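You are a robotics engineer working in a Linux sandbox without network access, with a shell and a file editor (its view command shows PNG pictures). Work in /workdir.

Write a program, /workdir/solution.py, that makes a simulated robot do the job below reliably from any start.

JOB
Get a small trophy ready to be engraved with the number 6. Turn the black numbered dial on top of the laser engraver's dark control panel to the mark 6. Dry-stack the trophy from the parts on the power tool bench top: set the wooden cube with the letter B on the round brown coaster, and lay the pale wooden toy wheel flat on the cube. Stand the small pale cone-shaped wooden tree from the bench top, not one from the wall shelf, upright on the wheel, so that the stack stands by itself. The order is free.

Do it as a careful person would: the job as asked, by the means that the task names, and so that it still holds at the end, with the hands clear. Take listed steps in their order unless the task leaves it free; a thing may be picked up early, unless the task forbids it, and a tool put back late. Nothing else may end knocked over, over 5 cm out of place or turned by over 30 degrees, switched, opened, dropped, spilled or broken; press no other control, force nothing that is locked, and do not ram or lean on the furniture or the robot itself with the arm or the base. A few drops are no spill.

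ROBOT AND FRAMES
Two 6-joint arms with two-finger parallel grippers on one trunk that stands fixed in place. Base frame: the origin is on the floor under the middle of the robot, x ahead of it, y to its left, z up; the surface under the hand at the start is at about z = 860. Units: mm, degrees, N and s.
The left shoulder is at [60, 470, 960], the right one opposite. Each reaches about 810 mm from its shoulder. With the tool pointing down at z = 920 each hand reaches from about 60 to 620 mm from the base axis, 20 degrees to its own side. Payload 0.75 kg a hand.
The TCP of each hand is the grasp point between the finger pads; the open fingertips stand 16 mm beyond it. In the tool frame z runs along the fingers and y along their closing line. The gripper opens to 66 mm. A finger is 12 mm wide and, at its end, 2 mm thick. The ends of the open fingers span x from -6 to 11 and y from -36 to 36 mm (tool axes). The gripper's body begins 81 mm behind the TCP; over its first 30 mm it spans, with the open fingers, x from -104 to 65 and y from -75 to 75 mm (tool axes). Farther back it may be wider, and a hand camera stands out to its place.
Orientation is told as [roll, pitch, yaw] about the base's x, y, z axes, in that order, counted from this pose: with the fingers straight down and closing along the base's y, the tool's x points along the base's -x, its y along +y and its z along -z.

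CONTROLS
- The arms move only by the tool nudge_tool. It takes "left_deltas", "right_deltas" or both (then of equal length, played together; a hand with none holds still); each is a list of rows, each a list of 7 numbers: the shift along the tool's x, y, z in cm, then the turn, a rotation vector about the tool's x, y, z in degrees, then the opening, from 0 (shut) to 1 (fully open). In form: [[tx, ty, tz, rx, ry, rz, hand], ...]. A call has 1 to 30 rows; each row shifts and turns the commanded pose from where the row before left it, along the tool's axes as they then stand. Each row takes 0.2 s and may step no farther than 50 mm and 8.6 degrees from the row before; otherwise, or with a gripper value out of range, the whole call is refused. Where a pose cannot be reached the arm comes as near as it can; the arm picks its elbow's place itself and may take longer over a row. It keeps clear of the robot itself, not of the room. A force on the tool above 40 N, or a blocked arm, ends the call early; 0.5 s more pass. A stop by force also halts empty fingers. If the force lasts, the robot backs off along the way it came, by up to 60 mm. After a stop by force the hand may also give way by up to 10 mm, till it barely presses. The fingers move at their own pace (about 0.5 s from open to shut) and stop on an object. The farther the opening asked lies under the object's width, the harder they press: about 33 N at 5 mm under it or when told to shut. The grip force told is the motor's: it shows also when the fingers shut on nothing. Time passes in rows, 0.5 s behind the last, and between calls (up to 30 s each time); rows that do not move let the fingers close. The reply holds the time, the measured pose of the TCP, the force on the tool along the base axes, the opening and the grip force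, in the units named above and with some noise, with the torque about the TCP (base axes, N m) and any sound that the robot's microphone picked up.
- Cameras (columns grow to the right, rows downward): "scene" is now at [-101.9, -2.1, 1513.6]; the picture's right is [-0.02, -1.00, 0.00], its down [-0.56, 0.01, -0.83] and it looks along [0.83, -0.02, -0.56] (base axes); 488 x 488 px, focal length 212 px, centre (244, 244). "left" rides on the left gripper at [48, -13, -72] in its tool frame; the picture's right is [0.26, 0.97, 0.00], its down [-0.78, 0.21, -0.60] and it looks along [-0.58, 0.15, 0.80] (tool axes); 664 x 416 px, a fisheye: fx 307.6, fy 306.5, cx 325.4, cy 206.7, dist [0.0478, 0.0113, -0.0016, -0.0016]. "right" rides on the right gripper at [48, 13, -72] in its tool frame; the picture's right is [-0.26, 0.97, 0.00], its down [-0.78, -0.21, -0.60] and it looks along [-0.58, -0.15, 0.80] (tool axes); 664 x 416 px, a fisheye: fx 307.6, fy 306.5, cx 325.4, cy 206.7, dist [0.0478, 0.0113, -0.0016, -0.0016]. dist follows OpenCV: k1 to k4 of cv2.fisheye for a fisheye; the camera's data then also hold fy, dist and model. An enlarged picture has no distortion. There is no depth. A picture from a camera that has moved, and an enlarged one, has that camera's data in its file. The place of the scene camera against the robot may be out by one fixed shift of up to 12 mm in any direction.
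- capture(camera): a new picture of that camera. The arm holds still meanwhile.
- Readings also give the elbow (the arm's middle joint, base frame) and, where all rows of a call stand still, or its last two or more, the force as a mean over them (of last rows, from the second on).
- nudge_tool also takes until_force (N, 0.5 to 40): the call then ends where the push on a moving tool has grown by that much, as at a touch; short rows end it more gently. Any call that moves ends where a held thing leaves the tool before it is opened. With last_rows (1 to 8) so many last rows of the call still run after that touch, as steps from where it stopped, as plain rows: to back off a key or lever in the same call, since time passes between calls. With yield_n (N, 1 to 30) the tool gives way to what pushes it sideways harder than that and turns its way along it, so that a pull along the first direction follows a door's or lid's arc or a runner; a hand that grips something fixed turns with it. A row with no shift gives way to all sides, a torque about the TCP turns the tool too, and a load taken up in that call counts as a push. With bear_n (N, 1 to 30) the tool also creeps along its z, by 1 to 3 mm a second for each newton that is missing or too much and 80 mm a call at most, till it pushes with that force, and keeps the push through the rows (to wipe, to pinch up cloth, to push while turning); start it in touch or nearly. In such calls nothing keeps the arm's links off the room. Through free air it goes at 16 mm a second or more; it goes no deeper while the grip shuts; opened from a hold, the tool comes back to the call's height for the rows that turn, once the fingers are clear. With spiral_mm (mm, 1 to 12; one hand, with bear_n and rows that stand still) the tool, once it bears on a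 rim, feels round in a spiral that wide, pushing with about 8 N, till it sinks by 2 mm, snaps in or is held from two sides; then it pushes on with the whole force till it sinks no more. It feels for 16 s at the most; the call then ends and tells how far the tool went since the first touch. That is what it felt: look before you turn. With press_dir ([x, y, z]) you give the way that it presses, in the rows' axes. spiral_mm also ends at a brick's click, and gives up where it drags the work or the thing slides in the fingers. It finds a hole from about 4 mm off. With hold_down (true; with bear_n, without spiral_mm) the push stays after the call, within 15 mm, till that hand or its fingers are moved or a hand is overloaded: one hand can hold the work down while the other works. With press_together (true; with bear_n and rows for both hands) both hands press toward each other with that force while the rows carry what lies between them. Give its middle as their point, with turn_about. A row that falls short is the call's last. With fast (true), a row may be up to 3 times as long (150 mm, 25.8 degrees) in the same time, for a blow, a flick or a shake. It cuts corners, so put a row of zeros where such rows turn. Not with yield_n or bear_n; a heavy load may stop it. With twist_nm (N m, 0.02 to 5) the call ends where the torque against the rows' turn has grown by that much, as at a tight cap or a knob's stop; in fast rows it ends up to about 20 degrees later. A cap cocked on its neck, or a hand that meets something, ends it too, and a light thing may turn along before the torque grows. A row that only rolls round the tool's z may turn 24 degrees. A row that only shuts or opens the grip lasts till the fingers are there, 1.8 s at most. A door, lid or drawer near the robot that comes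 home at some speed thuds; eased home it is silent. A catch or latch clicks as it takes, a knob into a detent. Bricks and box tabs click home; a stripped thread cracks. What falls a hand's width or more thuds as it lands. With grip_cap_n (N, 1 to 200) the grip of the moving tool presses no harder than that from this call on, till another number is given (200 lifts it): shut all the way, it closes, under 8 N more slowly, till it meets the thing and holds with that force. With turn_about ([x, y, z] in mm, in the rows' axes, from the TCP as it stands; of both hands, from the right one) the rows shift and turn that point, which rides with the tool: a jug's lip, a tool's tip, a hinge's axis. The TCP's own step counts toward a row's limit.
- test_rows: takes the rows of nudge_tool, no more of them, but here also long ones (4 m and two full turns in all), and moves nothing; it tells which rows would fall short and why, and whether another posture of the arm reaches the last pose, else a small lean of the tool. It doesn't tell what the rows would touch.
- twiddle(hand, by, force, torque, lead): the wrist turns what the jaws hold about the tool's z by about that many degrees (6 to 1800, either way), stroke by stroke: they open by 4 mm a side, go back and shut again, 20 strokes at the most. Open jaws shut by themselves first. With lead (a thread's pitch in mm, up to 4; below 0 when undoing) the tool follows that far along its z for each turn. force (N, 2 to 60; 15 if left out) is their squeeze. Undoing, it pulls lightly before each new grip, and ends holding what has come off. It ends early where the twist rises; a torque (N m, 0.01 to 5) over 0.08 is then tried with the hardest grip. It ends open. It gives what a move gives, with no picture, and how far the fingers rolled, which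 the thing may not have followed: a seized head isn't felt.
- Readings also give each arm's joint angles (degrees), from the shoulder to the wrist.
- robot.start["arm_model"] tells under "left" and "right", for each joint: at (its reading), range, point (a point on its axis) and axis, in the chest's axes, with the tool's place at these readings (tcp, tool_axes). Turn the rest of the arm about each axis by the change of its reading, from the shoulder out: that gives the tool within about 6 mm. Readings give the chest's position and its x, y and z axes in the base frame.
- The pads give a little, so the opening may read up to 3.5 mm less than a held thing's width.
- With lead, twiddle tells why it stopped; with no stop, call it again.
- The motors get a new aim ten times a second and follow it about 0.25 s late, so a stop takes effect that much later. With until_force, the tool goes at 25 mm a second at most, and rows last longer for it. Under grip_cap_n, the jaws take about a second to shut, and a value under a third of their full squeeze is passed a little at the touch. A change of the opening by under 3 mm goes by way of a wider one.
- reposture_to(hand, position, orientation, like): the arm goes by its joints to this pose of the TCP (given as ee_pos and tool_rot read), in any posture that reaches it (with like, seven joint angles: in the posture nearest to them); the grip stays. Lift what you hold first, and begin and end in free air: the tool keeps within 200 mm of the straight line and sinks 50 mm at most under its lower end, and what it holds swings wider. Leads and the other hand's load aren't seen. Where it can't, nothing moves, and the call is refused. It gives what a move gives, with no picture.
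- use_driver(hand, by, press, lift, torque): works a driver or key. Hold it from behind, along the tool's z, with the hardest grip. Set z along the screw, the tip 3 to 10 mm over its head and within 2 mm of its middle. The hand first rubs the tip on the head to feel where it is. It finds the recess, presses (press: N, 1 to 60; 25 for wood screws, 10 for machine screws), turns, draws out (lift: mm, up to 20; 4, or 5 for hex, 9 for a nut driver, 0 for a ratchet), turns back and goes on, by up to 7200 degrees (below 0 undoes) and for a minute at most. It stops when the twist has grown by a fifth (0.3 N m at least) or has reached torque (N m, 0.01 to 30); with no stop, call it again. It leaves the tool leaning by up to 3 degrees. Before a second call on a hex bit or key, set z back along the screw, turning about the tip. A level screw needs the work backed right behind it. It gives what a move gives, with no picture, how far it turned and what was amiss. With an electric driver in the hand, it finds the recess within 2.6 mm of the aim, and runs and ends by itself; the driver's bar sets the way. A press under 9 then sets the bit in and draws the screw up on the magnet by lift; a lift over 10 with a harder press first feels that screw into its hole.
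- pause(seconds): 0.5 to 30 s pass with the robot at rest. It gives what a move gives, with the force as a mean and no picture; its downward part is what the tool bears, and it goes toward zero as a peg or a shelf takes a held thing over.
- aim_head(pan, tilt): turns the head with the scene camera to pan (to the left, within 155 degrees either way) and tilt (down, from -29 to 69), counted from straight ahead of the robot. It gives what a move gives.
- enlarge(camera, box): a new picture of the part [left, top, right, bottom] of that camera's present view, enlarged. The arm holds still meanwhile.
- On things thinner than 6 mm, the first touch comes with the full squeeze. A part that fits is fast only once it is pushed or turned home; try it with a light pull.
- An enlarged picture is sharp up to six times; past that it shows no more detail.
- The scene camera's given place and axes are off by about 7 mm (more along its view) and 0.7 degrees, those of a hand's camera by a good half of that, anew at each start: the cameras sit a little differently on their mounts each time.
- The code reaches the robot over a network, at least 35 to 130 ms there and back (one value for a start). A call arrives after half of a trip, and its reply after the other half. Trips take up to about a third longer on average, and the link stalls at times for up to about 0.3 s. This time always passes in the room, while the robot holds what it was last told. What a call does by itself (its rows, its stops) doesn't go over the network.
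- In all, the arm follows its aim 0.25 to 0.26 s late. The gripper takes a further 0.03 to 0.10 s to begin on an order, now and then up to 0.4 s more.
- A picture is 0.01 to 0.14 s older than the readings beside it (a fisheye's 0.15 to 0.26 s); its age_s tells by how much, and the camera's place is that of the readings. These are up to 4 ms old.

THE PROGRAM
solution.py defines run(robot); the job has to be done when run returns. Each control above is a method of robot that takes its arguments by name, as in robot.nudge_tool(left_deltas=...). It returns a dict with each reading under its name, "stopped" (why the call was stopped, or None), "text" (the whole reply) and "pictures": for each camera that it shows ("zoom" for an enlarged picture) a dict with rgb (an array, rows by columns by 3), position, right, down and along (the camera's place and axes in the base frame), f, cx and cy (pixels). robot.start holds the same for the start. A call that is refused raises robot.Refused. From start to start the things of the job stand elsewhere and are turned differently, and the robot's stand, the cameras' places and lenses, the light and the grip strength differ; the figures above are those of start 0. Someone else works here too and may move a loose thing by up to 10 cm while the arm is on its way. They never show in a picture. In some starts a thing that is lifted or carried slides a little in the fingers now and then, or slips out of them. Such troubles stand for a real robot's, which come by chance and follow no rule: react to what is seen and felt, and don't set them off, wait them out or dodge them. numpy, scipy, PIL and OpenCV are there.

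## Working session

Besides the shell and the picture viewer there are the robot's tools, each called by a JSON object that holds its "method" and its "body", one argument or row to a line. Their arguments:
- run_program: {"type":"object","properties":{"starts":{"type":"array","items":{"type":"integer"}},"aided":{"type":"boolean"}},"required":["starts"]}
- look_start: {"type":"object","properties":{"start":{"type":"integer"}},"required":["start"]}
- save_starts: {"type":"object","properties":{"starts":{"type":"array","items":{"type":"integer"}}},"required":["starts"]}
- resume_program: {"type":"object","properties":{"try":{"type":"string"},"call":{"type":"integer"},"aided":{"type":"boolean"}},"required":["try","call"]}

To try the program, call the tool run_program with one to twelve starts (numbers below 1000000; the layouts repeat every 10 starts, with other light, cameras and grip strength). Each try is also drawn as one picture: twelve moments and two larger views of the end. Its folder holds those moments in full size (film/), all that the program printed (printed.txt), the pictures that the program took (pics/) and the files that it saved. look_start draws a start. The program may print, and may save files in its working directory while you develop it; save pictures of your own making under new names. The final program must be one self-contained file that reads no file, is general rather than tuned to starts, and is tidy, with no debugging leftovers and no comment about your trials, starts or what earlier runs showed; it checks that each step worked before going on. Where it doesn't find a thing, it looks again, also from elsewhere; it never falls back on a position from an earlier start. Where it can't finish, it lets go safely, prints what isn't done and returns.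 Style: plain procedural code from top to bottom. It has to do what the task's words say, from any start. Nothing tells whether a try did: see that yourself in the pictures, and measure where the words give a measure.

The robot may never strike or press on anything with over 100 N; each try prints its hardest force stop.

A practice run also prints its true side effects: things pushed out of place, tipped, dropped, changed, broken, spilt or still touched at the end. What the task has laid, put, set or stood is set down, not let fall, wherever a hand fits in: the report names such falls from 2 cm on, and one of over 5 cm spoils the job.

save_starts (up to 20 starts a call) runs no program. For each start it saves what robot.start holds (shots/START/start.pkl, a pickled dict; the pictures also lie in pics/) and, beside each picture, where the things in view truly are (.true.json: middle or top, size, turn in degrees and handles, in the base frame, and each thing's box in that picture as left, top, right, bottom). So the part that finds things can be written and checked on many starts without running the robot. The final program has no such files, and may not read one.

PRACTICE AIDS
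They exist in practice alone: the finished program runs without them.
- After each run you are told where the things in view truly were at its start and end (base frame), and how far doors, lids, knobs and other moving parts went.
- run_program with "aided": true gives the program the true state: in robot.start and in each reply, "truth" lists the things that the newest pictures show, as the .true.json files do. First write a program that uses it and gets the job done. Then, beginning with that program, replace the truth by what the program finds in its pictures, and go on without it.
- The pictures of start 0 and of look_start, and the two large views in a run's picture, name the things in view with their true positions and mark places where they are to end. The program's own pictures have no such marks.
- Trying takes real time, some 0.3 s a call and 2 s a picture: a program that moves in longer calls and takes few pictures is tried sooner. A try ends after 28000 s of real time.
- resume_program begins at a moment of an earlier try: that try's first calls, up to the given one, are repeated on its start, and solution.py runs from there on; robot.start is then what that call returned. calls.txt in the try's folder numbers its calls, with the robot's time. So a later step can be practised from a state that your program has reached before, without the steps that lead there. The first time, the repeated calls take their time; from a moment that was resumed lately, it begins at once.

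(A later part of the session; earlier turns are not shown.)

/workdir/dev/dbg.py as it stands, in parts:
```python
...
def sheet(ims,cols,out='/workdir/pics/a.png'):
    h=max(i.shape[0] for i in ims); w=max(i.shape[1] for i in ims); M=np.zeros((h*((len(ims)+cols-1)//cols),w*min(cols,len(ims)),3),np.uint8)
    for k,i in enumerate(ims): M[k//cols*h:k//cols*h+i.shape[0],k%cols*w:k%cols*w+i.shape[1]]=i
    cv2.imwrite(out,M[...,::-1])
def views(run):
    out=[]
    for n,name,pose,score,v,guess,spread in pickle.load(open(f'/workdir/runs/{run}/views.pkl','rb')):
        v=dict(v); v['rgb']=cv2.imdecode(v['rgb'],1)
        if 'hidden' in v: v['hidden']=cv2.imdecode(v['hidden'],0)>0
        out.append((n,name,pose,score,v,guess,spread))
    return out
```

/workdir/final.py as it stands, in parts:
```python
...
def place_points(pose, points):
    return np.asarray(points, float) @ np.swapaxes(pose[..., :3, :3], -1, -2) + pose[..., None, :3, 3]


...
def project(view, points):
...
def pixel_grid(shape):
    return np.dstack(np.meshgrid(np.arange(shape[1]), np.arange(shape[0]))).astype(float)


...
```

```bash
cd /workdir; cat lg.sh; ls runs; sh lg.sh 018_start61 | head -150
```

```text
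# compact view of a run's log: lg.sh RUN [grep -v pattern]
sed -E "s/\('(dial|block|aster|wheel| tree)', /(/g; s/\.0([],)])/\1/g; s/ +/ /g; s/\[ /[/g; s/, /,/g; s/ True / /; s/ at \[/ @[/" /workdir/runs/$1/log.txt
002_start0
003_start2
004_start1
004_start6
005_start0
005_start11
005_start12
005_start13
005_start14
005_start15
005_start16
005_start17
005_start18
005_start19
005_start2
005_start7
006_start1
007_start21
008_start21
008_start22
008_start23
009_start22
009_start23
010_start14
010_start21
010_start22
011_start30
011_start32
011_start34
011_start36
012_start41
012_start43
012_start45
012_start47
012_start48
012_start49
013_start36
013_start47
013_start52
013_start54
014_start36
014_start52
015_start50
015_start51
015_start55
015_start58
016_start0
017_start60
017_start63
017_start64
017_start67
018_start61
018_start62
018_start65
018_start66
018_start68
018_start69
[8 3s] fit head coaster 0.71 [-14.9 0.9 18.4] [0. 0. 0.] @[446. -8.7 878.4]
[8 3s] fit head coaster 0.71 [-0. -0. 0.] [0. 0. 0.] @[446. -8.7 860. ]
[9 3s] fit head panel 0.44 [0.2 -0.2 0. ] [0. 0. 0.3] @[544.4 177.8 1050. ]
[10 3s] fit head cube 0.19 [-14. -6.4 0. ] [0. 0. 32.] @[432. -15. 874.]
[10 3s] fit head cube 0.20 [-2.9 1. 0. ] [0. -0.9 -0. ] @[418.5 2.9 894. ]
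[11 3s] fit head tree 0.50 [-0. 0. 0.] [0. 0. 0.] @[369.6 -171.2 860. ]
[11 3s] fit head tree 0.50 [-0. -0. 0.] [0. 0. 0.] @[369.6 -171.2 860. ]
[11 3s] fit head tree 0.57 [1.1 -0.5 0. ] [-0.7 -1.3 0.1] @[370.7 -171.7 860. ]
[12 3s] fit head cube 0.63 [-0.1 0. 0. ] [0. 0. 0.3] @[296.8 52.7 860. ]
[12 3s] fit head cube 0.63 [0. -0. 0.] [0. 0. 0.] @[296.8 52.7 860. ]
[12 3s] fit head cube 0.63 [-0. 0. 0.] [0. 0. -0.] @[296.8 52.7 860. ]
[12 3s] fit head cube 0.63 [0. 0. 0.] [0. 0. -0.] @[296.8 52.7 860. ]
[12 3s] fit head cube 0.63 [0.2 -0.2 0. ] [-0. -0.6 -0.1] @[297. 52.5 860. ]
[13 3s] fit head wheel 0.56 [0. 0.2 0. ] [0. 0. 0.] @[338.3 -51.4 860. ]
[13 3s] fit head wheel 0.56 [0. -0. 0.] [0. 0. 0.] @[338.3 -51.4 860. ]
[13 3s] fit head wheel 0.57 [0.1 -0.1 0. ] [-0.3 -0.7 -1.2] @[338.4 -51.5 860. ]
[13 3s] SURVEY [] 3.0 1
[14 28s] go l 20 [511. 168.7 1129. ] [15. 32.] miss [-0.3 0.1 0.9] F4 [41. 28.]
[15 28s] look w 66.1
[15 28s] fit hand panel 0.52 [0.1 -0. 0.3] [-0.2 0. 0. ] @[568.8 174.9 1052.8]
[15 28s] fit hand panel 0.52 [-0.1 -0. 0. ] [-0. -0. 0.] @[568.7 174.9 1052.8]
[15 28s] arm [-18.9 -0.4 0.6] [2.2 3.9 0.3]
[16 32s] go l 9 [529.4 173.7 1098.4] [15. 32.] miss [0.6 -0.6 -3. ] F10 [41. 36.]
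[17 32s] look w 66.1
[17 32s] fit hand panel 0.48 [-0.7 -0.1 1.1] [1.1 0.4 0.2] @[543.3 176.5 1052.1]
[17 32s] fit hand panel 0.48 [0.1 0. -0.1] [-0. -0. -0.] @[543.4 176.5 1052. ]
[17 32s] arm [-18.4 1.5 -1.5] [1.6 3.3 0. ]
[18 35s] go l 4 [541.7 177.1 1078.1] [15. 32.] miss [-0.2 -1.6 3.9] F6 [43. 35.]
[19 36s] go l 1 [541.7 177.1 1078.1] [15. 32.] miss [-0.1 1.7 -2.6] F6 [43. 36.]
[20 38s] go l 1 [541.7 177.1 1078.1] [15. 32.] miss [0.7 -0.3 2.2] F7 [43. 35.]
[21 39s] go l 1 [541.7 177.1 1078.1] [15. 32.] miss [0. -1.6 -2.3] F31 [43. 36.]
[22 41s] go l 1 [541.7 177.1 1078.1] [15. 32.] miss [-1.4 -0.4 -1. ] F7 [43. 36.]
[24 44s] grip 0 29.7 [540.1 173.9 1074.2] F [9.1,-6.3,0]
[26 52s] go l 31 T [540.4 182.1 1074.2] [-75. 32.] miss [1.5 -4.8 -2.5] F17 [42. 38.]
[28 54s] grip 66.0 66.1 [542.7 179.9 1071.7] F [-8.4,4.7,-7]
[29 57s] go l 8 [534. 209.4 1123.2] [-74. 31.] miss [-0.4 1.1 2.8] F10 [40. 31.]
[30 63s] go l 22 [282. 472.4 1156.9] [-0. -4.] miss [-1. -1.7 -1.1] F7 [-8. 80.]
[36 64s] fit head coaster 0.71 [-14.5 0.8 18.1] [0. 0. 0.] @[446.3 -8.6 878.1]
[36 64s] fit head coaster 0.71 [-0.3 -0. 0. ] [0. 0. 0.] @[446. -8.6 860. ]
[37 64s] fit head panel 0.44 [0.3 -0.2 0. ] [0. 0. 0.3] @[544.4 177.8 1050. ]
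[38 64s] fit head cube 0.19 [-14.1 -6.3 0. ] [0. 0. 30.5] @[432. -14.9 874. ]
[38 64s] fit head cube 0.19 [-3.3 0.8 0. ] [0. 0.4 0. ] @[418.5 3.1 894. ]
[39 64s] fit head tree 0.50 [-0. 0.1 0. ] [0. 0. 0.] @[369.6 -171.2 860. ]
[39 64s] fit head tree 0.50 [0. -0. 0.] [0. 0. 0.] @[369.6 -171.2 860. ]
[39 64s] fit head tree 0.57 [1.2 -0.5 0. ] [-0.7 -1.4 -0.3] @[370.8 -171.7 860. ]
[40 64s] fit head cube 0.63 [-0.1 0.1 0. ] [0. 0. 0.4] @[296.8 52.7 860. ]
[40 64s] fit head cube 0.63 [-0. 0. 0.] [0. 0. 0.] @[296.8 52.7 860. ]
[40 64s] fit head cube 0.63 [0. 0. 0.] [0. 0. 0.] @[296.8 52.7 860. ]
[40 64s] fit head cube 0.63 [0. -0. 0.] [0. 0. 0.] @[296.8 52.7 860. ]
[40 64s] fit head cube 0.64 [0.2 -0. 0. ] [0.1 -0.5 -0. ] @[297. 52.7 860. ]
[41 64s] fit head wheel 0.56 [-0. 0.1 0. ] [0. 0. 0.] @[338.2 -51.4 860. ]
[41 64s] fit head wheel 0.56 [-0. -0. 0.] [0. 0. 0.] @[338.2 -51.4 860. ]
[41 64s] fit head wheel 0.57 [0.2 -0.1 0. ] [-0.5 -0.7 -0.9] @[338.4 -51.5 860. ]
[41 64s] SURVEY [] 6.2 1
[41 64s] PLAN cube right direct from [296.8 52.7 860. ] [0. 0. 1.]
[43 90s] go r 28 [275. 5.3 984.2] [65. 24.] miss [-1.3 -1.5 -1.1] F19 [29. 74.]
[44 90s] arm [-15.2 1.4 1.5] [0.7 -1.2 2.4]
[44 90s] look L w 66.1
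[45 94s] go r 4 [285.7 28.6 949. ] [65. 24.] miss [-0. -0.2 1. ] F22 [37. 67.]
[46 94s] arm [-15.7 1.7 0.5] [0.5 -1.3 2.5]
[46 94s] look L w 66.1
[46 94s] fit hand cube 0.66 [0.4 -0.1 -0.3] [0. 0. -0.2] @[297.2 52.6 859.7]
[47 98s] go r 7 [292.2 41.8 915.8] [65. 24.] miss [0.6 1. -0.5] F19 [42. 66.]
[48 98s] arm [-15.5 1.5 0.5] [0.7 -1.5 2.3]
[48 98s] look L w 66.1
[48 98s] fit hand cube 0.63 [-0.2 -0.2 0.3] [0. 0. 0.1] @[297. 52.4 860. ]
[49 101s] go r 4 [296.1 50.5 894.2] [65. 24.] miss [0. -0.5 -1.4] F21 [45. 65.]
[51 104s] grip 0 38.8 [295.7 50.3 893. ] F [0.8,-1.4,0]
[52 106s] go r 5 [295.7 50.3 913. ] [65. 24.] miss [-0.9 0.5 -3.5] F11 [44. 62.]
[53 106s] arm [-15.6 1.3 -0.3] [0.7 -1.5 2.3]
[53 106s] look L w 38.8
[53 106s] fit hand cube 0.65 [-0.1 -0.2 0.3] [-0.2 -0.3 0.1] @[295.8 52.1 876. ]
[53 106s] fit hand cube 0.65 [-0.1 -0.2 0.3] [-0.1 -0.4 0.1] @[295.9 52.1 876. ]
[53 106s] fit hand cube 0.65 [-0.1 -0. 0. ] [-0.1 0.1 0.2] @[295.8 52.1 876. ]
[54 112s] go r 13 [444.5 -10.4 926.7] [50. 24.] miss [1.3 -0.4 1.3] F27 [50. 49.]
[55 112s] arm [-15. 1. 0.4] [0.3 -1.6 2.5]
[55 112s] look L w 38.8
[55 112s] fit hand cube 0.71 [0.1 0.1 -0. ] [0.2 0. -0.1] @[448. -9.2 896. ]
[55 112s] fit hand cube 0.71 [-0. 0.1 0.1] [0.3 0.1 0.2] @[447.9 -9.2 896.1]
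[55 112s] fit hand cube 0.71 [0.1 -0.1 -0. ] [-0.1 -0.1 -0.2] @[448. -9.3 896. ]
[55 112s] fit hand coaster 0.76 [0.3 0.1 -0.3] [0. 0. 0.] @[446.4 -8.6 859.7]
[56 115s] go r 3 [444.8 -10.3 913.4] [50. 24.] miss [0.9 1.1 3.6] F9 [50. 50.]
[57 117s] go r 1 [444.8 -10.3 913.4] [50. 24.] miss [-0.7 1. -1.9] F9 [51. 51.]
[58 118s] go r 1 [444.8 -10.3 913.4] [50. 24.] miss [-0.7 -2. -2.3] F17 [51. 51.]
[59 120s] go r 1 [444.8 -10.3 913.4] [50. 24.] miss [0.7 -0.5 1.2] F7 [50. 51.]
[60 122s] go r 7 T [444.8 -10.3 901.4] [50. 24.] miss [1.4 0.6 5.8] F8 [51. 52.]
[62 125s] grip 66.0 66.1 [446.2 -9.8 908.3] F [-10,-12.4,-6.1]
[63 128s] go r 8 [430.1 -29.1 962.8] [50. 25.] miss [-0.3 1.6 0.2] F27 [43. 55.]
[64 135s] go r 27 [285.1 -469.6 1158.6] [2. 1.] miss [-3.2 0. 1.4] F16 [-9. 80.]
[70 136s] fit head coaster 0.58 [-13.1 0.2 16.1] [0. 0. 0.] @[447.9 -8.5 876.1]
[70 136s] fit head coaster 0.57 [-1.9 0. 0. ] [0. 0. 0.] @[446. -8.5 860. ]
[71 136s] fit head panel 0.44 [0.2 -0.1 0. ] [0. 0. 0.3] @[544.4 177.9 1050. ]
[72 136s] fit head cube 0.60 [2.2 1.4 0. ] [0. 0. -39.3] @[448.1 -7.1 874. ]
[72 136s] fit head cube 0.60 [0. 0. 0.] [0. 0. -0.] @[448.1 -7.1 874. ]
[73 136s] fit head tree 0.50 [-0. 0. 0.] [0. 0. 0.] @[369.6 -171.2 860. ]
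[73 136s] fit head tree 0.50 [0. 0. 0.] [0. 0. 0.] @[369.7 -171.2 860. ]
[73 136s] fit head tree 0.57 [1.2 -0.6 0. ] [-0.7 -1.4 -0.4] @[370.8 -171.8 860. ]
[74 136s] fit head wheel 0.56 [0. 0.2 0. ] [0. 0. 0.] @[338.3 -51.4 860. ]
[74 136s] fit head wheel 0.56 [0. 0. 0.] [0. 0. 0.] @[338.3 -51.4 860. ]
[74 136s] fit head wheel 0.56 [0.2 -0.1 0. ] [-0.3 -0.6 -0.8] @[338.4 -51.5 860. ]
[74 136s] SURVEY [] 6.1 2
[74 136s] PLAN wheel right direct from [338.3 -51.4 860. ] [0. 0. 1.]
[75 159s] go r 22 [312.8 -95.5 1010.9] [60. 20.] miss [0.2 -0. -1.5] F18 [19. 81.]
[76 159s] arm [-14.7 2.5 0.8] [0.6 -1.3 2.5]
[76 159s] look L w 66.1
[77 163s] go r 6 [327.5 -70. 937.2] [60. 20.] miss [1.4 1.5 1.3] F6 [28. 82.]
[78 163s] arm [-14.2 2.6 1.1] [0.6 -1.2 2.4]
[78 163s] look L w 66.1
[78 163s] fit hand wheel 0.60 [-0.1 -0.4 0.5] [0. 0. 0.] @[338.2 -51.8 860.5]
[79 167s] go r 7 [333.6 -59.7 903.9] [60. 20.] miss [0.7 0.6 0.9] F7 [32. 83.]
[80 167s] arm [-14. 2.4 0.8] [0.6 -1.2 2.3]
[80 167s] look L w 66.1
[80 167s] fit hand wheel 0.60 [0.1 -0.1 -0.1] [0. 0. 0.] @[338.3 -51.9 860.4]
[81 170s] go r 5 [337.8 -52.7 881.3] [60. 20.] miss [-0.4 0.7 -1.1] F18 [36. 82.]
[83 173s] grip 0 46.5 [337.4 -52.7 880.1] F [-0.6,-2,-0.4]
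[84 176s] go r 5 [337.4 -52.7 900.1] [60. 20.] miss [-0.4 -2.1 -3.9] F9 [34. 81.]
[85 176s] arm [-14.3 2.7 0.6] [0.5 -1.3 2.3]
[85 176s] look L w 46.5
[85 176s] fit hand wheel 0.59 [-0.3 -0.3 0.2] [-0.2 0.6 0.5] @[337.1 -54.2 876.5]
[85 176s] fit hand wheel 0.60 [-0.2 -0.3 0.2] [-0.1 0.7 2.4] @[337.2 -54.2 876.4]
[85 176s] fit hand wheel 0.60 [-0.1 -0. 0.1] [0.1 -0. -0.4] @[337.1 -54.2 876.5]
[86 182s] go r 12 [447.2 -7.5 953.4] [50. 20.] miss [-1. -0.2 2. ] F30 [53. 37.]
[87 182s] arm [-16.1 1. 0.4] [0.4 -1.5 2.7]
[87 182s] look L w 46.5
[87 182s] fit hand wheel 0.58 [-0.1 0.1 -0. ] [0.3 0.4 1.8] @[445.3 -8.9 935.8]
[87 182s] fit hand wheel 0.57 [-0.1 0.1 -0. ] [0.3 0.5 1.2] @[445.3 -9. 935.9]
[87 182s] fit hand wheel 0.58 [-0. 0. -0.] [0. -0. 0.7] @[445.3 -9. 935.8]
[87 182s] fit hand cube 0.76 [-0.4 -0.3 0.9] [0. 0. -0.] @[447.7 -7.4 874.9]
[88 186s] go r 3 [446.8 -7.8 941.4] [48. 20.] miss [1.1 -0.1 3.4] F9 [54. 38.]
[89 187s] go r 1 [446.8 -7.8 941.4] [48. 20.] miss [-0.1 -0.9 -1.9] F31 [54. 38.]
[90 189s] go r 1 [446.8 -7.8 941.4] [48. 20.] miss [0.7 2.3 -0.9] F16 [54. 38.]
[91 190s] go r 1 [446.8 -7.8 941.4] [48. 20.] miss [-3. -0.3 -1.5] F24 [54. 38.]
[92 191s] go r 1 [446.8 -7.8 941.4] [48. 20.] miss [0.2 -0.9 1.2] F32 [54. 38.]
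[93 194s] go r 7 T [446.8 -7.8 929.4] [48. 20.] miss [2.4 1. 3.7] F13 [54. 39.]
[95 196s] grip 66.0 65.8 [449.5 -6.4 935.3] F [1.7,1.6,0.3]
[96 199s] go r 8 [434.5 -21.7 991.4] [48. 21.] miss [0.4 -0.5 -2.7] F24 [48. 39.]
[97 207s] go r 27 [284. -469.6 1158.6] [2. 1.] miss [-1.2 -0.7 1.6] F11 [-8. 80.]
[103 208s] fit head coaster 0.59 [-12.9 0.4 16. ] [0. 0. 0.] @[448.2 -8.4 876. ]
[103 208s] fit head coaster 0.58 [-2. 0. 0.] [0. 0. 0.] @[446.1 -8.4 860. ]
[104 208s] fit head panel 0.44 [0.2 -0.1 0. ] [0. 0. 0.4] @[544.4 177.9 1050. ]
[105 208s] fit head wheel 0.53 [2.2 0.9 0. ] [0. 0. 0.] @[450.5 -6.1 914. ]
[106 208s] fit head tree 0.50 [0. 0. 0.] [0. 0. 0.] @[369.7 -171.2 860. ]
[106 208s] fit head tree 0.50 [0. -0. 0.] [0. 0. 0.] @[369.7 -171.2 860. ]
[106 208s] fit head tree 0.57 [1. -0.6 0. ] [-0.7 -1.3 -0.5] @[370.7 -171.8 860. ]
[106 208s] SURVEY [] 6.1 3
[106 208s] PLAN tree right direct from [370.3 -171.6 860.5] [-0. 0. 1.]
[107 228s] go r 18 [334.1 -206. 985.8] [45. 28.] miss [0.1 2. -0.3] F14 [4. 106.]
[108 228s] arm [-13.5 2. 2. ] [0. -1.7 2.2]
[108 228s] look L w 65.8
[109 231s] go r 5 [348.5 -190. 948.6] [45. 28.] miss [0.4 0.1 -0.8] F15 [10. 107.]
```

```bash
cd /workdir; sh lg.sh 018_start61 | sed -n '150,330p' | grep -v "fit head" | cut -c1-130
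```

```text
[109 231s] go r 5 [348.5 -190. 948.6] [45. 28.] miss [0.4 0.1 -0.8] F15 [10. 107.]
[110 231s] arm [-12.6 2.6 1.2] [-0.1 -1.5 2.1]
[110 231s] look L w 65.8
[110 231s] fit hand tree 0.43 [0.1 0.5 0.3] [-0. 0. -0.] @[370.4 -171.2 860.8]
[111 235s] go r 6 [361.3 -178.1 917.2] [45. 28.] miss [-1.7 1.4 0.3] F14 [15. 107.]
[112 235s] arm [-12.2 2.9 1. ] [-0.1 -1.6 2.1]
[112 235s] look L w 65.8
[112 235s] fit hand tree 0.43 [-0.3 0.1 0.3] [-0. 0. -0.] @[370.1 -171.1 861.1]
[113 238s] go r 4 [369.6 -170.4 896.4] [45. 28.] miss [1.9 -1.6 1.5] F14 [19. 106.]
[114 240s] go r 1 [369.6 -170.4 896.4] [45. 28.] miss [1.6 0.8 0.7] F7 [20. 106.]
[116 243s] grip 0 46.5 [370.6 -169.6 896.8] F [-0.9,-0.6,-0.3]
[117 246s] go r 5 [370.6 -169.6 916.8] [45. 29.] miss [-2.1 -1.5 -4.5] F11 [18. 105.]
[118 246s] arm [-12.4 2.4 1.2] [0. -1.6 2.2]
[118 246s] look L w 46.5
[118 246s] fit hand tree 0.47 [0.3 -0.1 0.1] [0.9 1.3 -0.9] @[367.8 -173.4 876.9]
[118 246s] fit hand tree 0.46 [0.3 -0.1 0.1] [1. 1.3 -1.4] @[367.8 -173.4 876.9]
[118 246s] fit hand tree 0.47 [-0. -0. -0.] [-0.2 0. -0.1] @[367.8 -173.4 876.9]
[118 246s] fit hand tree 0.46 [0.2 -0.2 0.1] [0.9 1.4 6.6] @[367.6 -173.5 876.9]
[118 246s] fit hand tree 0.47 [0.1 0.1 -0. ] [0.1 -0.1 0.1] @[367.7 -173.4 876.9]
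[118 246s] fit hand tree 0.47 [0.3 0. 0.1] [1.1 1.2 -1.8] @[367.8 -173.3 876.9]
[118 246s] fit hand tree 0.46 [-0.1 -0.1 -0.1] [-0.2 0.2 0.3] @[367.8 -173.4 876.9]
[118 246s] fit hand tree 0.46 [0.2 -0.2 0. ] [0.8 1.5 1.1] @[367.7 -173.4 876.9]
[118 246s] fit hand tree 0.47 [0. 0. 0.] [0.1 -0.1 -1.1] @[367.7 -173.4 876.9]
[118 246s] fit hand tree 0.46 [0.2 -0.2 0. ] [0.8 1.4 -1.5] @[367.7 -173.4 876.8]
[118 246s] fit hand tree 0.47 [0.1 0.1 0. ] [0.1 -0.1 0. ] @[367.8 -173.4 876.9]
[118 246s] fit hand tree 0.47 [0.3 -0.1 -0. ] [0.8 1.4 -0.9] @[367.7 -173.3 876.8]
[118 246s] fit hand tree 0.46 [-0.1 -0.1 0. ] [-0. 0. -0.6] @[367.7 -173.4 876.8]
[119 254s] >>> The right arm did not get through its move: stopped in row 13 (right hand): the held thing left the tool; the comma
[120 254s] go r 16 False [450.4 -4.4 983.6] [51. 28.] miss [-13.8 -63.1 -12.4] F7 [36. 64.]
[122 257s] grip 66.0 66.1 [436.7 -67.8 972.1] F [-2.6,-1.7,-4.8]
[123 261s] go r 13 [436.7 -67.8 1072.1] [47. 26.] miss [-1.2 -0.5 3.3] F28 [35. 46.]
[124 268s] go r 23 [287.7 -468.2 1159.4] [2. 1.] miss [0.3 -1.3 0.8] F6 [-8. 80.]
[141 269s] SURVEY [] 6.1 3
[141 269s] PLAN tree right direct from [358.1 -155.2 888.4] [-0.9 -0.4 -0.2]
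[143 336s] go r 52 [280.3 -186.8 973.5] [-158. -36.] miss [-1.1 1.4 -0.8] F6 [0. 115.]
[144 336s] arm [-15.1 2.4 0.2] [-0.3 -0.6 2.4]
[144 336s] look L w 66.1
[145 339s] go r 5 [294. -181.3 932.1] [-158. -36.] miss [0.5 -0.8 0.5] F13 [6. 118.]
[146 339s] arm [-14.1 2.5 0.2] [-0.6 -0.4 2.3]
[146 339s] look L w 66.1
[146 339s] fit hand tree 0.41 [1.3 -0.6 -2.9] [-0.1 0. -0. ] @[359.5 -155.8 885.5]
[147 344s] go r 7 [314.9 -174. 900.1] [-158. -36.] miss [0.2 -0.9 0.6] F13 [13. 117.]
[148 344s] arm [-14.1 3. -0.3] [-0.4 -0.7 2.3]
[148 344s] look L w 66.1
[148 344s] fit hand tree 0.42 [-0.5 0.2 -0.4] [-0. 0. -0.] @[358.9 -155.6 885.1]
[149 348s] go r 5 [327.5 -168.5 880.2] [-158. -36.] miss [0. 1.1 -0.4] F14 [18. 116.]
[151 351s] grip 0 45.1 [327.1 -167.4 880. ] F [-1.9,-3.4,-0.1]
[152 354s] go r 5 [327.1 -167.4 900. ] [-158. -36.] miss [-0.6 -2.3 -3.9] F11 [16. 115.]
[153 354s] arm [-12.7 2.6 0.3] [-0.6 -0. 2.4]
[153 354s] look L w 45.1
[153 354s] fit hand tree 0.41 [-1.6 1. 0.7] [-0.1 0.4 1. ] @[358.1 -157.3 902. ]
[153 354s] fit hand tree 0.40 [-1.6 1. 0.8] [-0.1 0.4 -4.3] @[358.1 -157.3 902. ]
[153 354s] fit hand tree 0.40 [-0.1 0. -0.3] [-0. -0.3 -1.1] @[358.1 -157.3 901.7]
[153 354s] fit hand tree 0.40 [-1.7 1. 0.5] [-0.1 0.2 -0.8] @[358.1 -157.3 901.7]
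[153 354s] fit hand tree 0.40 [-0. 0. 0.1] [-0. 0.1 -0.1] @[358.1 -157.3 901.8]
[153 354s] fit hand tree 0.40 [-1.6 0.9 0.9] [-0.1 0.4 1.9] @[358.1 -157.3 902.2]
[153 354s] fit hand tree 0.41 [-0. 0.1 -0. ] [-0. -0. -0.7] @[358.1 -157.3 902.1]
[153 354s] fit hand tree 0.40 [-1.7 0.9 0.5] [-0. 0.2 10.3] @[358.1 -157.3 901.8]
[153 354s] fit hand tree 0.40 [0. 0. -0.1] [-0.1 -0.1 -0.1] @[358.1 -157.3 901.7]
[153 354s] fit hand tree 0.40 [-1.6 0.9 0.7] [-0.1 0.3 5.9] @[358.2 -157.3 901.9]
[153 354s] fit hand tree 0.41 [-0. 0. -0.1] [-0. -0. -0.1] @[358.1 -157.3 901.8]
[153 354s] fit hand tree 0.40 [-1.6 0.9 0.8] [-0.1 0.4 -4.3] @[358.1 -157.4 902.1]
[153 354s] fit hand tree 0.41 [0. 0.1 -0.2] [-0.1 -0.1 0.4] @[358.1 -157.3 901.9]
[155 370s] go r 36 [472.3 -55.2 981.2] [114. 68.] miss [1.8 -0.3 3.8] F7 [57. 46.]
[156 370s] look w 45.1
[156 370s] fit hand tree 0.45 [0.2 0. -0.1] [-0.2 -0.1 1.5] @[474. -53. 951.7]
[156 370s] fit hand tree 0.45 [0.2 -0.1 -0.2] [-0.2 -0. 1.2] @[474.1 -53.1 951.6]
[156 370s] fit hand tree 0.45 [-0.1 0.2 0.1] [-0. -0.1 0.4] @[474. -52.9 951.7]
[156 370s] fit hand tree 0.45 [0.2 0.1 -0.2] [-0.2 -0.1 -3. ] @[474. -52.9 951.6]
[156 370s] fit hand tree 0.45 [0. -0.2 -0. ] [-0. 0.1 -0.2] @[474. -53. 951.6]
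[156 370s] fit hand tree 0.44 [0. 0.1 -0.1] [-0.1 -0.2 1.7] @[473.9 -52.9 951.7]
[156 370s] fit hand tree 0.45 [0.2 0.1 0. ] [-0.2 -0. -0.5] @[474.1 -52.7 951.7]
[156 370s] fit hand tree 0.44 [0.3 0.1 -0.2] [-0.2 -0.1 -1.1] @[474.1 -52.9 951.6]
[156 370s] fit hand tree 0.44 [0. 0.1 0. ] [-0. 0. -0.1] @[474.1 -52.8 951.7]
[156 370s] fit hand tree 0.44 [0.3 -0.1 -0.2] [-0.2 -0. 1.5] @[474.1 -53.1 951.6]
[156 370s] fit hand tree 0.45 [-0.1 0.1 -0. ] [0. -0. -0.2] @[474. -53. 951.6]
[156 370s] fit hand tree 0.44 [0.3 0.2 -0.1] [-0.3 0. -3. ] @[474.1 -52.9 951.7]
[156 370s] fit hand tree 0.45 [-0.1 0.1 0. ] [0. -0.2 -0.6] @[474.1 -52.7 951.7]
[156 370s] fit hand wheel 0.21 [-3.6 7.3 -3.8] [0. 0. 0.] @[447. 1.1 910.2]
[156 370s] fit hand wheel 0.24 [-0.1 -0. -1.8] [-4.5 -0.7 -0.4] @[446.8 1.1 908.3]
[156 370s] >>> The wheel is not where it was seen.
[158 387s] go r 49 [470.8 -152.9 902.8] [-54. -36.] miss [-1.4 0.6 1.5] F27 [54. 51.]
[159 387s] arm [-12.4 0.6 -0.4] [1.4 -1.7 2. ]
[159 387s] look L w 43.8
[159 387s] fit hand tree 0.38 [-1.8 0.4 2.6] [-4.2 0.3 -0.7] @[448.3 -127.7 912.4]
[159 387s] fit hand tree 0.38 [-1.8 0.3 3.2] [-4.2 0.7 -1. ] @[448.2 -127.7 912.9]
[159 387s] fit hand tree 0.38 [0. -0. -0.1] [0. -0. -0.4] @[448.3 -127.7 912.9]
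[159 387s] fit hand tree 0.38 [-1.7 0.4 3.2] [-4.1 0.7 -0.7] @[448.4 -127.6 913. ]
[159 387s] fit hand tree 0.38 [-0.1 -0.1 -0.1] [-0.1 -0.1 -0.5] @[448.3 -127.7 912.9]
[159 387s] fit hand tree 0.38 [-1.8 0.3 3.4] [-4.2 0.8 -1.8] @[448.3 -127.7 913.1]
[159 387s] fit hand tree 0.38 [-0. 0. -0.3] [-0. -0.2 0.5] @[448.3 -127.7 912.9]
[159 387s] fit hand tree 0.38 [-1.8 0.3 2.8] [-4.2 0.4 -0.9] @[448.3 -127.7 912.6]
[159 387s] fit hand tree 0.38 [0. 0. 0.] [0. -0. -0.1] @[448.3 -127.7 912.6]
[159 387s] fit hand tree 0.38 [-1.8 0.3 2.9] [-4.2 0.5 0.1] @[448.3 -127.7 912.7]
[159 387s] fit hand tree 0.38 [-0. 0. -0.1] [-0. -0. -1.] @[448.3 -127.7 912.6]
[159 387s] fit hand tree 0.38 [-1.8 0.3 3. ] [-4.2 0.5 -1.2] @[448.3 -127.7 912.8]
[159 387s] fit hand tree 0.38 [-0. -0. -0.1] [-0. -0. 0.] @[448.3 -127.7 912.7]
[160 392s] go r 3 [470.4 -154.9 887.3] [-59. -35.] miss [1.6 1.7 1. ] F7 [55. 51.]
[161 394s] go r 1 [470.4 -154.9 887.3] [-59. -35.] miss [-1.4 -0.7 -0.9] F17 [55. 51.]
[162 397s] go r 7 T [470.4 -154.9 875.3] [-59. -35.] miss [0.8 1.6 2.1] F6 [56. 52.]
[163 399s] go r 3 T [470.4 -154.9 871.3] [-59. -35.] miss [1.9 1.6 4.5] F17 [56. 53.]
[165 401s] grip 66.0 66.1 [472.5 -153. 876.1] F [-0.4,-0.9,-2]
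[166 404s] go r 8 [491.8 -182.3 924.8] [-59. -36.] miss [-0.3 -0.8 -1.5] F9 [54. 46.]
[167 411s] go r 24 [287.7 -470. 1157.8] [2. 1.] miss [1.6 0. 1.9] F16 [-8. 79.]
[183 412s] SURVEY [] 6.2 3
[183 412s] PLAN tree right direct from [452.3 -123.3 888.4] [0.5 -0.8 -0.2]
[184 456s] go r 22 [498.2 -193.2 974.3] [-57. -28.] miss [-1.4 -0.4 1.8] F31 [52. 37.]
[185 456s] arm [-12. 1.8 0. ] [0.7 -1.3 2.5]
[185 456s] look L w 66.1
[186 460s] go r 5 [486.2 -175. 937.2] [-57. -28.] miss [1.9 1.2 2.6] F13 [51. 46.]
[187 460s] arm [-11.7 1.8 0.2] [0.6 -1.3 2.4]
[187 460s] look L w 66.1
[187 460s] fit hand tree 0.34 [2.4 0.4 -2.5] [0.7 -0. 0.2] @[454.7 -122.9 885.9]
[188 464s] go r 7 [478.9 -160.7 903. ] [-57. -28.] miss [0.4 0.7 -0.1] F8 [52. 51.]
[189 464s] arm [-11.6 1.5 0.4] [0.9 -1.3 2.3]
[189 464s] look L w 66.1
[189 464s] fit hand tree 0.37 [-0.5 -0.7 -0. ] [-0.3 -0. -0.1] @[454.1 -123.6 885.9]
[190 467s] go r 4 [472.4 -151.8 881.8] [-57. -28.] miss [0.5 -0.3 -0.8] F8 [53. 54.]
[192 471s] grip 0 44.1 [472. -153.2 881.2] F [-11.7,-6.3,-0.3]
[193 473s] go r 5 [472. -153.2 901.2] [-57. -28.] miss [-2.3 -1.2 -4.5] F10 [53. 52.]
[194 473s] arm [-13.2 0.3 -0.9] [1.7 -1.3 1.9]
[194 473s] look L w 44.1
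[194 473s] fit hand tree 0.31 [-1.3 -2. 0.9] [-0.6 0.2 -1.1] @[449.2 -127.9 901.4]
[194 473s] fit hand tree 0.32 [-1.1 -1.8 1. ] [-0.5 0.2 5.3] @[449.4 -127.7 901.5]
[194 473s] fit hand tree 0.32 [-0.1 -0.1 -0.2] [-0.1 -0.1 -0.6] @[449.3 -127.8 901.3]
[194 473s] fit hand tree 0.31 [-1.2 -1.9 0.8] [-0.6 0.1 -0.3] @[449.3 -127.8 901.3]
```

```bash
cd /workdir; for r in 017_start60 017_start63 017_start64 017_start67 018_start61 018_start62 018_start65 018_start66 018_start68 018_start69; do echo == $r; sh lg.sh $r | grep -E "PLAN|>>>|grip 0|T \[" | cut -c1-100; done
```

```text
== 017_start60
[20 34s] grip 0 31.6 [565.1 142.1 1077. ] F [-9.7,12.2,-2.9]
[22 42s] go l 31 T [568.6 150.2 1077. ] [-76. 48.] miss [-1.5 -3.1 -0.3] F18 [38. 52.]
[37 55s] PLAN cube right direct from [382.2 82.2 860. ] [0. 0. 1.]
[47 92s] grip 0 38.9 [379.7 77.7 893.9] F [2.3,1.8,-1.6]
[55 110s] go r 7 T [458.3 -64.2 902.1] [23. 43.] miss [-0. 0.6 3.6] F8 [33. 90.]
[69 123s] PLAN wheel right direct from [360.8 -83.7 860. ] [0. 0. 1.]
[75 148s] >>> The wheel is not where it was seen.
[88 160s] PLAN wheel right direct from [411.7 -121. 860. ] [0. 0. 1.]
[97 189s] grip 0 45.4 [414. -120.2 878.8] F [-0.6,0.1,-0.1]
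[103 202s] go r 7 T [467.2 -60.7 927.6] [26. 4.] miss [0.7 1.2 4.6] F10 [52. 42.]
[116 216s] PLAN tree right direct from [392. -202.9 860.5] [-0. -0. 1.]
[125 244s] grip 0 46.2 [394. -200.2 896.5] F [0,-1.3,-0.2]
[131 261s] go r 7 T [467.6 -58.8 960.2] [48. 25.] miss [1.2 0.9 4.7] F9 [36. 66.]
[143 275s] >>> The dial is set and the trophy stands.
== 017_start63
[24 41s] grip 0 31.4 [550.8 127.2 1079.3] F [-6.4,8.8,-2.5]
[26 49s] go l 31 T [553.8 132. 1079.3] [-82. 44.] miss [-2.3 -3.2 -3. ] F28 [48. 30.]
[41 63s] PLAN cube right direct from [350.6 124.4 860. ] [0. 0. 1.]
[51 101s] grip 0 38.9 [347.4 121.3 893.9] F [5,12.9,1.1]
[58 119s] go r 7 T [527.1 -155.4 903.3] [45. 41.] miss [1.6 0.4 6.1] F7 [35. 85.]
[72 132s] PLAN wheel right direct from [353.6 -103. 860. ] [0. 0. 1.]
[81 164s] grip 0 46.1 [353.5 -102.5 880.9] F [-2.1,-2.4,-0.3]
[87 179s] go r 7 T [530.6 -151.6 931.3] [43. 17.] miss [1.8 1. 3.6] F21 [45. 55.]
[100 192s] PLAN tree right direct from [386.9 -223.1 860.6] [-0. 0. 1.]
[109 220s] grip 0 49.0 [385.8 -222.5 895. ] F [-4.1,-1,-0.3]
[116 238s] go r 7 T [531.1 -149.7 956.4] [40. 28.] miss [1.6 -0.4 3.8] F11 [37. 66.]
[128 251s] >>> The dial is set and the trophy stands.
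== 017_start64
[20 35s] grip 0 31.4 [557.4 324.2 1079. ] F [5.1,-1.6,2.1]
[22 43s] go l 30 T [557.4 325. 1079. ] [-56. 20.] miss [1.4 0.7 2.2] F17 [35. 45.]
[37 55s] PLAN cube left direct from [339.7 171.8 860. ] [0. 0. 1.]
[46 89s] grip 0 38.9 [337.8 173.1 893.7] F [-0.2,-0.2,0.1]
[49 96s] >>> The left arm did not get through its move: stopped in row 8 (left hand): the held thing
[65 111s] PLAN cube left direct from [336.3 153.4 860. ] [0. 0. 1.]
[74 145s] grip 0 38.9 [335.9 155.6 894.4] F [1.2,-0.9,0]
[81 163s] go l 7 T [629. 149.4 906.1] [-9. 29.] miss [2.3 -0. 4.8] F23 [59. 37.]
[96 178s] PLAN wheel left direct from [352. 96.3 860. ] [0. 0. 1.]
[105 208s] grip 0 45.1 [351.4 99.2 881.5] F [-4.5,4.7,-0.1]
[111 224s] go l 7 T [632. 148. 938.9] [-21. 28.] miss [1.1 0.6 4.1] F31 [57. 34.]
[125 239s] PLAN tree left direct from [384.2 -23.3 860.5] [-0. 0. 1.]
[134 268s] grip 0 45.4 [382.1 -24.2 897.7] F [-0.4,1.3,0.5]
[141 288s] go l 7 T [633.5 149.5 959.8] [-23. 33.] miss [0.8 -0.2 3.9] F6 [52. 40.]
[153 302s] >>> The dial is set and the trophy stands.
== 017_start67
[20 36s] grip 0 31.4 [556.4 227.8 1078.5] F [5.5,-6.6,4.3]
[22 44s] go l 31 T [557.1 233.8 1078.5] [-68. 32.] miss [0.9 -1.1 -1.9] F20 [36. 46.]
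[37 58s] PLAN cube left direct from [326.4 208.4 860. ] [0. 0. 1.]
[46 95s] grip 0 38.9 [323.6 206.3 894.3] F [-1,3.9,0.6]
[53 112s] go l 7 T [486.2 66.3 907.1] [-5. 32.] miss [0.8 -2. 5.6] F12 [47. 60.]
[68 128s] PLAN wheel left direct from [348.1 3.7 860. ] [0. 0. 1.]
[77 161s] grip 0 46.5 [348.9 4.2 880.9] F [4.1,-6.8,0.7]
[84 178s] go l 7 T [489.9 64.2 930.9] [-12. 21.] miss [0.8 0.3 3.4] F6 [51. 45.]
[85 179s] go l 3 T [489.9 64.2 926.9] [-12. 21.] miss [1.9 -0.8 7.3] F12 [51. 45.]
[99 195s] PLAN tree left direct from [378.2 -115.6 860.6] [-0. -0. 1.]
[110 230s] grip 0 47.5 [377.7 -115.3 895.1] F [-1,2.2,0.3]
[118 248s] go l 7 T [492.5 63.7 956.1] [-7. 37.] miss [0.3 -1.3 5.6] F9 [44. 57.]
[130 262s] >>> The dial is set and the trophy stands.
== 018_start61
[24 44s] grip 0 29.7 [540.1 173.9 1074.2] F [9.1,-6.3,0]
[26 52s] go l 31 T [540.4 182.1 1074.2] [-75. 32.] miss [1.5 -4.8 -2.5] F17 [42. 38.]
[41 64s] PLAN cube right direct from [296.8 52.7 860. ] [0. 0. 1.]
[51 104s] grip 0 38.8 [295.7 50.3 893. ] F [0.8,-1.4,0]
[60 122s] go r 7 T [444.8 -10.3 901.4] [50. 24.] miss [1.4 0.6 5.8] F8 [51. 52.]
[74 136s] PLAN wheel right direct from [338.3 -51.4 860. ] [0. 0. 1.]
[83 173s] grip 0 46.5 [337.4 -52.7 880.1] F [-0.6,-2,-0.4]
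[93 194s] go r 7 T [446.8 -7.8 929.4] [48. 20.] miss [2.4 1. 3.7] F13 [54. 39.]
[106 208s] PLAN tree right direct from [370.3 -171.6 860.5] [-0. 0. 1.]
[116 243s] grip 0 46.5 [370.6 -169.6 896.8] F [-0.9,-0.6,-0.3]
[119 254s] >>> The right arm did not get through its move: stopped in row 13 (right hand): the held 
[141 269s] PLAN tree right direct from [358.1 -155.2 888.4] [-0.9 -0.4 -0.2]
[151 351s] grip 0 45.1 [327.1 -167.4 880. ] F [-1.9,-3.4,-0.1]
[156 370s] >>> The wheel is not where it was seen.
[162 397s] go r 7 T [470.4 -154.9 875.3] [-59. -35.] miss [0.8 1.6 2.1] F6 [56. 52.]
[163 399s] go r 3 T [470.4 -154.9 871.3] [-59. -35.] miss [1.9 1.6 4.5] F17 [56. 53.]
[183 412s] PLAN tree right direct from [452.3 -123.3 888.4] [0.5 -0.8 -0.2]
[192 471s] grip 0 44.1 [472. -153.2 881.2] F [-11.7,-6.3,-0.3]
[209 531s] go r 7 T [326.7 -42.2 874.7] [138. -27.] miss [1.3 0.9 1.3] F7 [44. 69.]
[210 533s] go r 3 T [326.7 -42.2 870.7] [138. -27.] miss [1.7 0.9 1.7] F7 [44. 69.]
[211 534s] go r 3 T [326.7 -42.2 866.7] [138. -27.] miss [2.1 1.2 4.5] F12 [45. 69.]
[233 551s] PLAN tree right direct from [421. -158.2 888.4] [-0.8 0.6 -0.2]
[238 611s] >>> The tree is not where it was seen.
[258 627s] PLAN tree left direct from [421. -158.2 888.4] [-0.8 0.6 -0.2]
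[268 691s] grip 0 45.1 [399. -138.1 884.8] F [0.8,-3,-0.5]
[275 713s] go l 7 T [448.6 -3.9 956.2] [-176. -52.] miss [1.5 -1.1 2.6] F19 [54. 48.]
[276 715s] go l 3 T [448.6 -3.9 952.2] [-176. -52.] miss [1.8 -1.2 6.5] F5 [54. 48.]
[289 734s] >>> The dial is set and the trophy stands.
== 018_start62
[20 39s] grip 0 31.4 [667.7 229.7 1077.6] F [-9.7,4.5,-0.3]
[21 42s] go l 11 T [668.9 233. 1077.6] [-38. 48.] miss [-1.6 -3.4 -2.9] F28 [43. 42.]
[43 91s] grip 0 31.6 [667.8 228.2 1077.1] F [8.1,-4.4,4.6]
[44 96s] go l 19 T [669.9 234.1 1077.1] [-48. 48.] miss [-2.2 -4.7 -5.2] F33 [46. 37.]
[59 110s] PLAN cube None False from [562. 132.9 860. ] [0. 0. 1.]
[59 110s] >>> No grip takes the cube to the stack.
[59 110s] >>> Not done: stack the cube,stack the wheel,stack the tree.
== 018_start65
[20 35s] grip 0 31.6 [602.6 173.4 1080.8] F [-0.9,0,0]
[21 40s] go l 21 T [605.1 178.1 1080.8] [-61. 44.] miss [-0.7 -2.5 -0.5] F24 [45. 35.]
[43 89s] grip 0 31.5 [602.9 174.9 1079.7] F [-6.8,4.5,0.8]
[44 93s] go l 11 T [604.2 177.3 1079.7] [-46. 40.] miss [-0.8 -1.3 -0.5] F8 [42. 40.]
[59 106s] PLAN cube right direct from [373.2 39.9 860. ] [0. 0. 1.]
[71 153s] grip 0 38.9 [368.3 39.6 893.6] F [-5.4,-12.4,-0.3]
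[74 161s] >>> The right arm did not get through its move: stopped in row 9 (right hand): the held th
[91 178s] PLAN cube right direct from [398.6 19.8 860. ] [0. 0. 1.]
[101 223s] grip 0 38.9 [399.7 15.3 893.9] F [2.5,2.1,0]
[109 243s] go r 7 T [583.6 -57. 902.3] [35. 33.] miss [2.4 0.4 4.7] F21 [61. 36.]
[123 257s] PLAN wheel right direct from [399.1 -51.4 860. ] [0. 0. 1.]
[132 291s] grip 0 46.6 [396.3 -52.1 880.4] F [-1.9,-4.5,-0.3]
[138 307s] go r 7 T [587.6 -57.1 929.9] [40. 36.] miss [1.2 -0.2 4.1] F15 [58. 38.]
[151 322s] PLAN tree right direct from [429.3 -171.5 860.7] [-0. 0. 1.]
[160 356s] grip 0 45.7 [428.1 -170. 896.5] F [2.9,3.3,0.4]
[168 380s] go r 7 T [589.8 -54.9 958.6] [44. 42.] miss [3.2 -0.8 6.3] F10 [54. 42.]
[180 394s] >>> The dial is set and the trophy stands.
== 018_start66
[20 40s] grip 0 31.7 [596.5 191.1 1079.3] F [6.9,-7,3.7]
[22 48s] go l 30 T [600.2 199.1 1079.3] [-73. 48.] miss [-3. -6.3 -0.3] F24 [47. 34.]
[37 62s] PLAN cube right direct from [328.8 86.7 860. ] [0. 0. 1.]
[42 94s] >>> The cube is not where it was seen.
[55 108s] PLAN cube right direct from [352.2 17.2 860. ] [0. 0. 1.]
[64 150s] grip 0 39.1 [353.6 13.2 894.2] F [1.3,2,0]
[71 167s] go r 7 T [515.2 19. 901.4] [45. 33.] miss [1.8 1.2 5.7] F11 [58. 40.]
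[86 183s] PLAN wheel right direct from [392.5 -35.9 860. ] [0. 0. 1.]
[95 223s] grip 0 46.7 [389.8 -37.2 880.1] F [2.8,1.9,-0.2]
[104 243s] go r 7 T [517.3 21. 929.4] [42. 35.] miss [0. 0.6 3.7] F10 [56. 41.]
[118 259s] PLAN tree right direct from [423.9 -155.1 860.4] [-0. -0. 1.]
[127 294s] grip 0 46.0 [424.1 -155.3 896.7] F [-0.8,-1.8,-0.1]
[130 303s] >>> The right arm did not get through its move: stopped in row 15 (right hand): the held 
[152 319s] PLAN tree None False from [532.3 -75.8 888.4] [1. 0.1 -0.2]
[152 319s] >>> No grip takes the tree to the stack.
[152 319s] >>> Not done: stack the tree.
== 018_start68
[20 41s] grip 0 31.5 [553.4 233.4 1077. ] F [8.2,-5.2,4.4]
[22 49s] go l 31 T [554.2 235.9 1077. ] [-69. 28.] miss [-0.5 -1.3 -1.5] F28 [40. 38.]
[37 62s] PLAN cube right direct from [376.4 95.3 860. ] [0. 0. 1.]
[47 104s] grip 0 38.9 [373.5 91.2 893.2] F [0.6,3.5,1.1]
[54 119s] go r 7 T [504.1 40.4 901.8] [48. 37.] miss [0.5 2.3 6. ] F12 [60. 40.]
[69 135s] PLAN wheel left direct from [346.5 4.4 860. ] [0. 0. 1.]
[78 172s] grip 0 46.5 [345.4 5.1 880.7] F [1.1,-3.5,0.2]
[85 190s] go l 7 T [507.1 45.4 929.9] [-41. 24.] miss [0.4 -2.4 4.2] F15 [54. 40.]
[99 206s] PLAN tree left direct from [377.9 -115.6 860. ] [0. 0. 1.]
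[109 244s] grip 0 46.4 [375.8 -115.7 896.1] F [0.2,-2.5,0.6]
[118 264s] go l 7 T [509.1 41.2 957.5] [-47. 36.] miss [1.4 -1.9 5.7] F18 [46. 54.]
[131 279s] >>> The dial is set and the trophy stands.
== 018_start69
[20 39s] grip 0 31.6 [555.4 222.2 1078.8] F [-8.8,6.4,-4]
[22 47s] go l 31 T [557.9 226. 1078.8] [-75. 32.] miss [-2. -1.1 -5.3] F29 [40. 40.]
[37 61s] PLAN cube right direct from [317.5 85.8 860. ] [0. 0. 1.]
[48 106s] grip 0 38.8 [317.3 82.5 893.2] F [-5.2,-11,-0.2]
[56 124s] go r 7 T [493.3 20.7 901.2] [50. 29.] miss [2.4 1.3 5.3] F25 [58. 39.]
[71 142s] PLAN wheel left direct from [351.6 -5.3 860. ] [0. 0. 1.]
[80 181s] grip 0 46.4 [350.7 -5.3 880.7] F [-1.8,3.4,-0.4]
[87 199s] go l 7 T [496.5 27. 929.8] [-42. 23.] miss [2. -0.5 3.9] F21 [54. 41.]
[101 216s] PLAN tree left direct from [383.2 -125. 860.6] [-0. 0. 1.]
[111 252s] grip 0 46.4 [381.6 -124.5 896.9] F [-0.9,0.4,-0.7]
[118 270s] go l 7 T [501.2 23.7 958.2] [-48. 37.] miss [1.6 -2.2 6.2] F13 [44. 57.]
[131 285s] >>> The dial is set and the trophy stands.
```

```bash
cd /workdir/dev; cat > t21.py <<'E'
exec(open('fake.py').read())
ims=[]
def rect(v,P,z,half=40,k=4):
    g=(pixel_grid((2*half*k,2*half*k))+.5)/k-half; pts=np.dstack([-g[...,1],-g[...,0],0*g[...,0]+z]); return cv2.remap(v['rgb'],project(v,place_points(P,pts.reshape(-1,3))).reshape(g.shape).astype(np.float32),None,cv2.INTER_CUBIC)
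if __name__=='__main__':
  for run in ['018_start61','018_start62','018_start66']:
    V=[v for v in views(run) if v[1]=='panel']; H=[v for v in V if v[4]['dist'] is None]; A=[v for v in V if v[4]['dist'] is not None and v[6][0]==2]
    ims+=[rect(v[4],v[2],22,30) for v in (H[0],H[-1],A[0],A[1])]
  sheet(ims,4)
E
python3 t21.py; ls ../runs/018_start61; cat ../runs/018_start61/printed.txt | tail -5
```

```text
calls.txt
film
film.png
log.txt
pics
printed.txt
solution.py
views.pkl
The right arm did not get through its move: stopped in row 13 (right hand): the held thing left the tool; the commanded pose is now the measured one
The wheel is not where it was seen.
The tree is not where it was seen.
The dial is set and the trophy stands.
calls 289 real 1611
```

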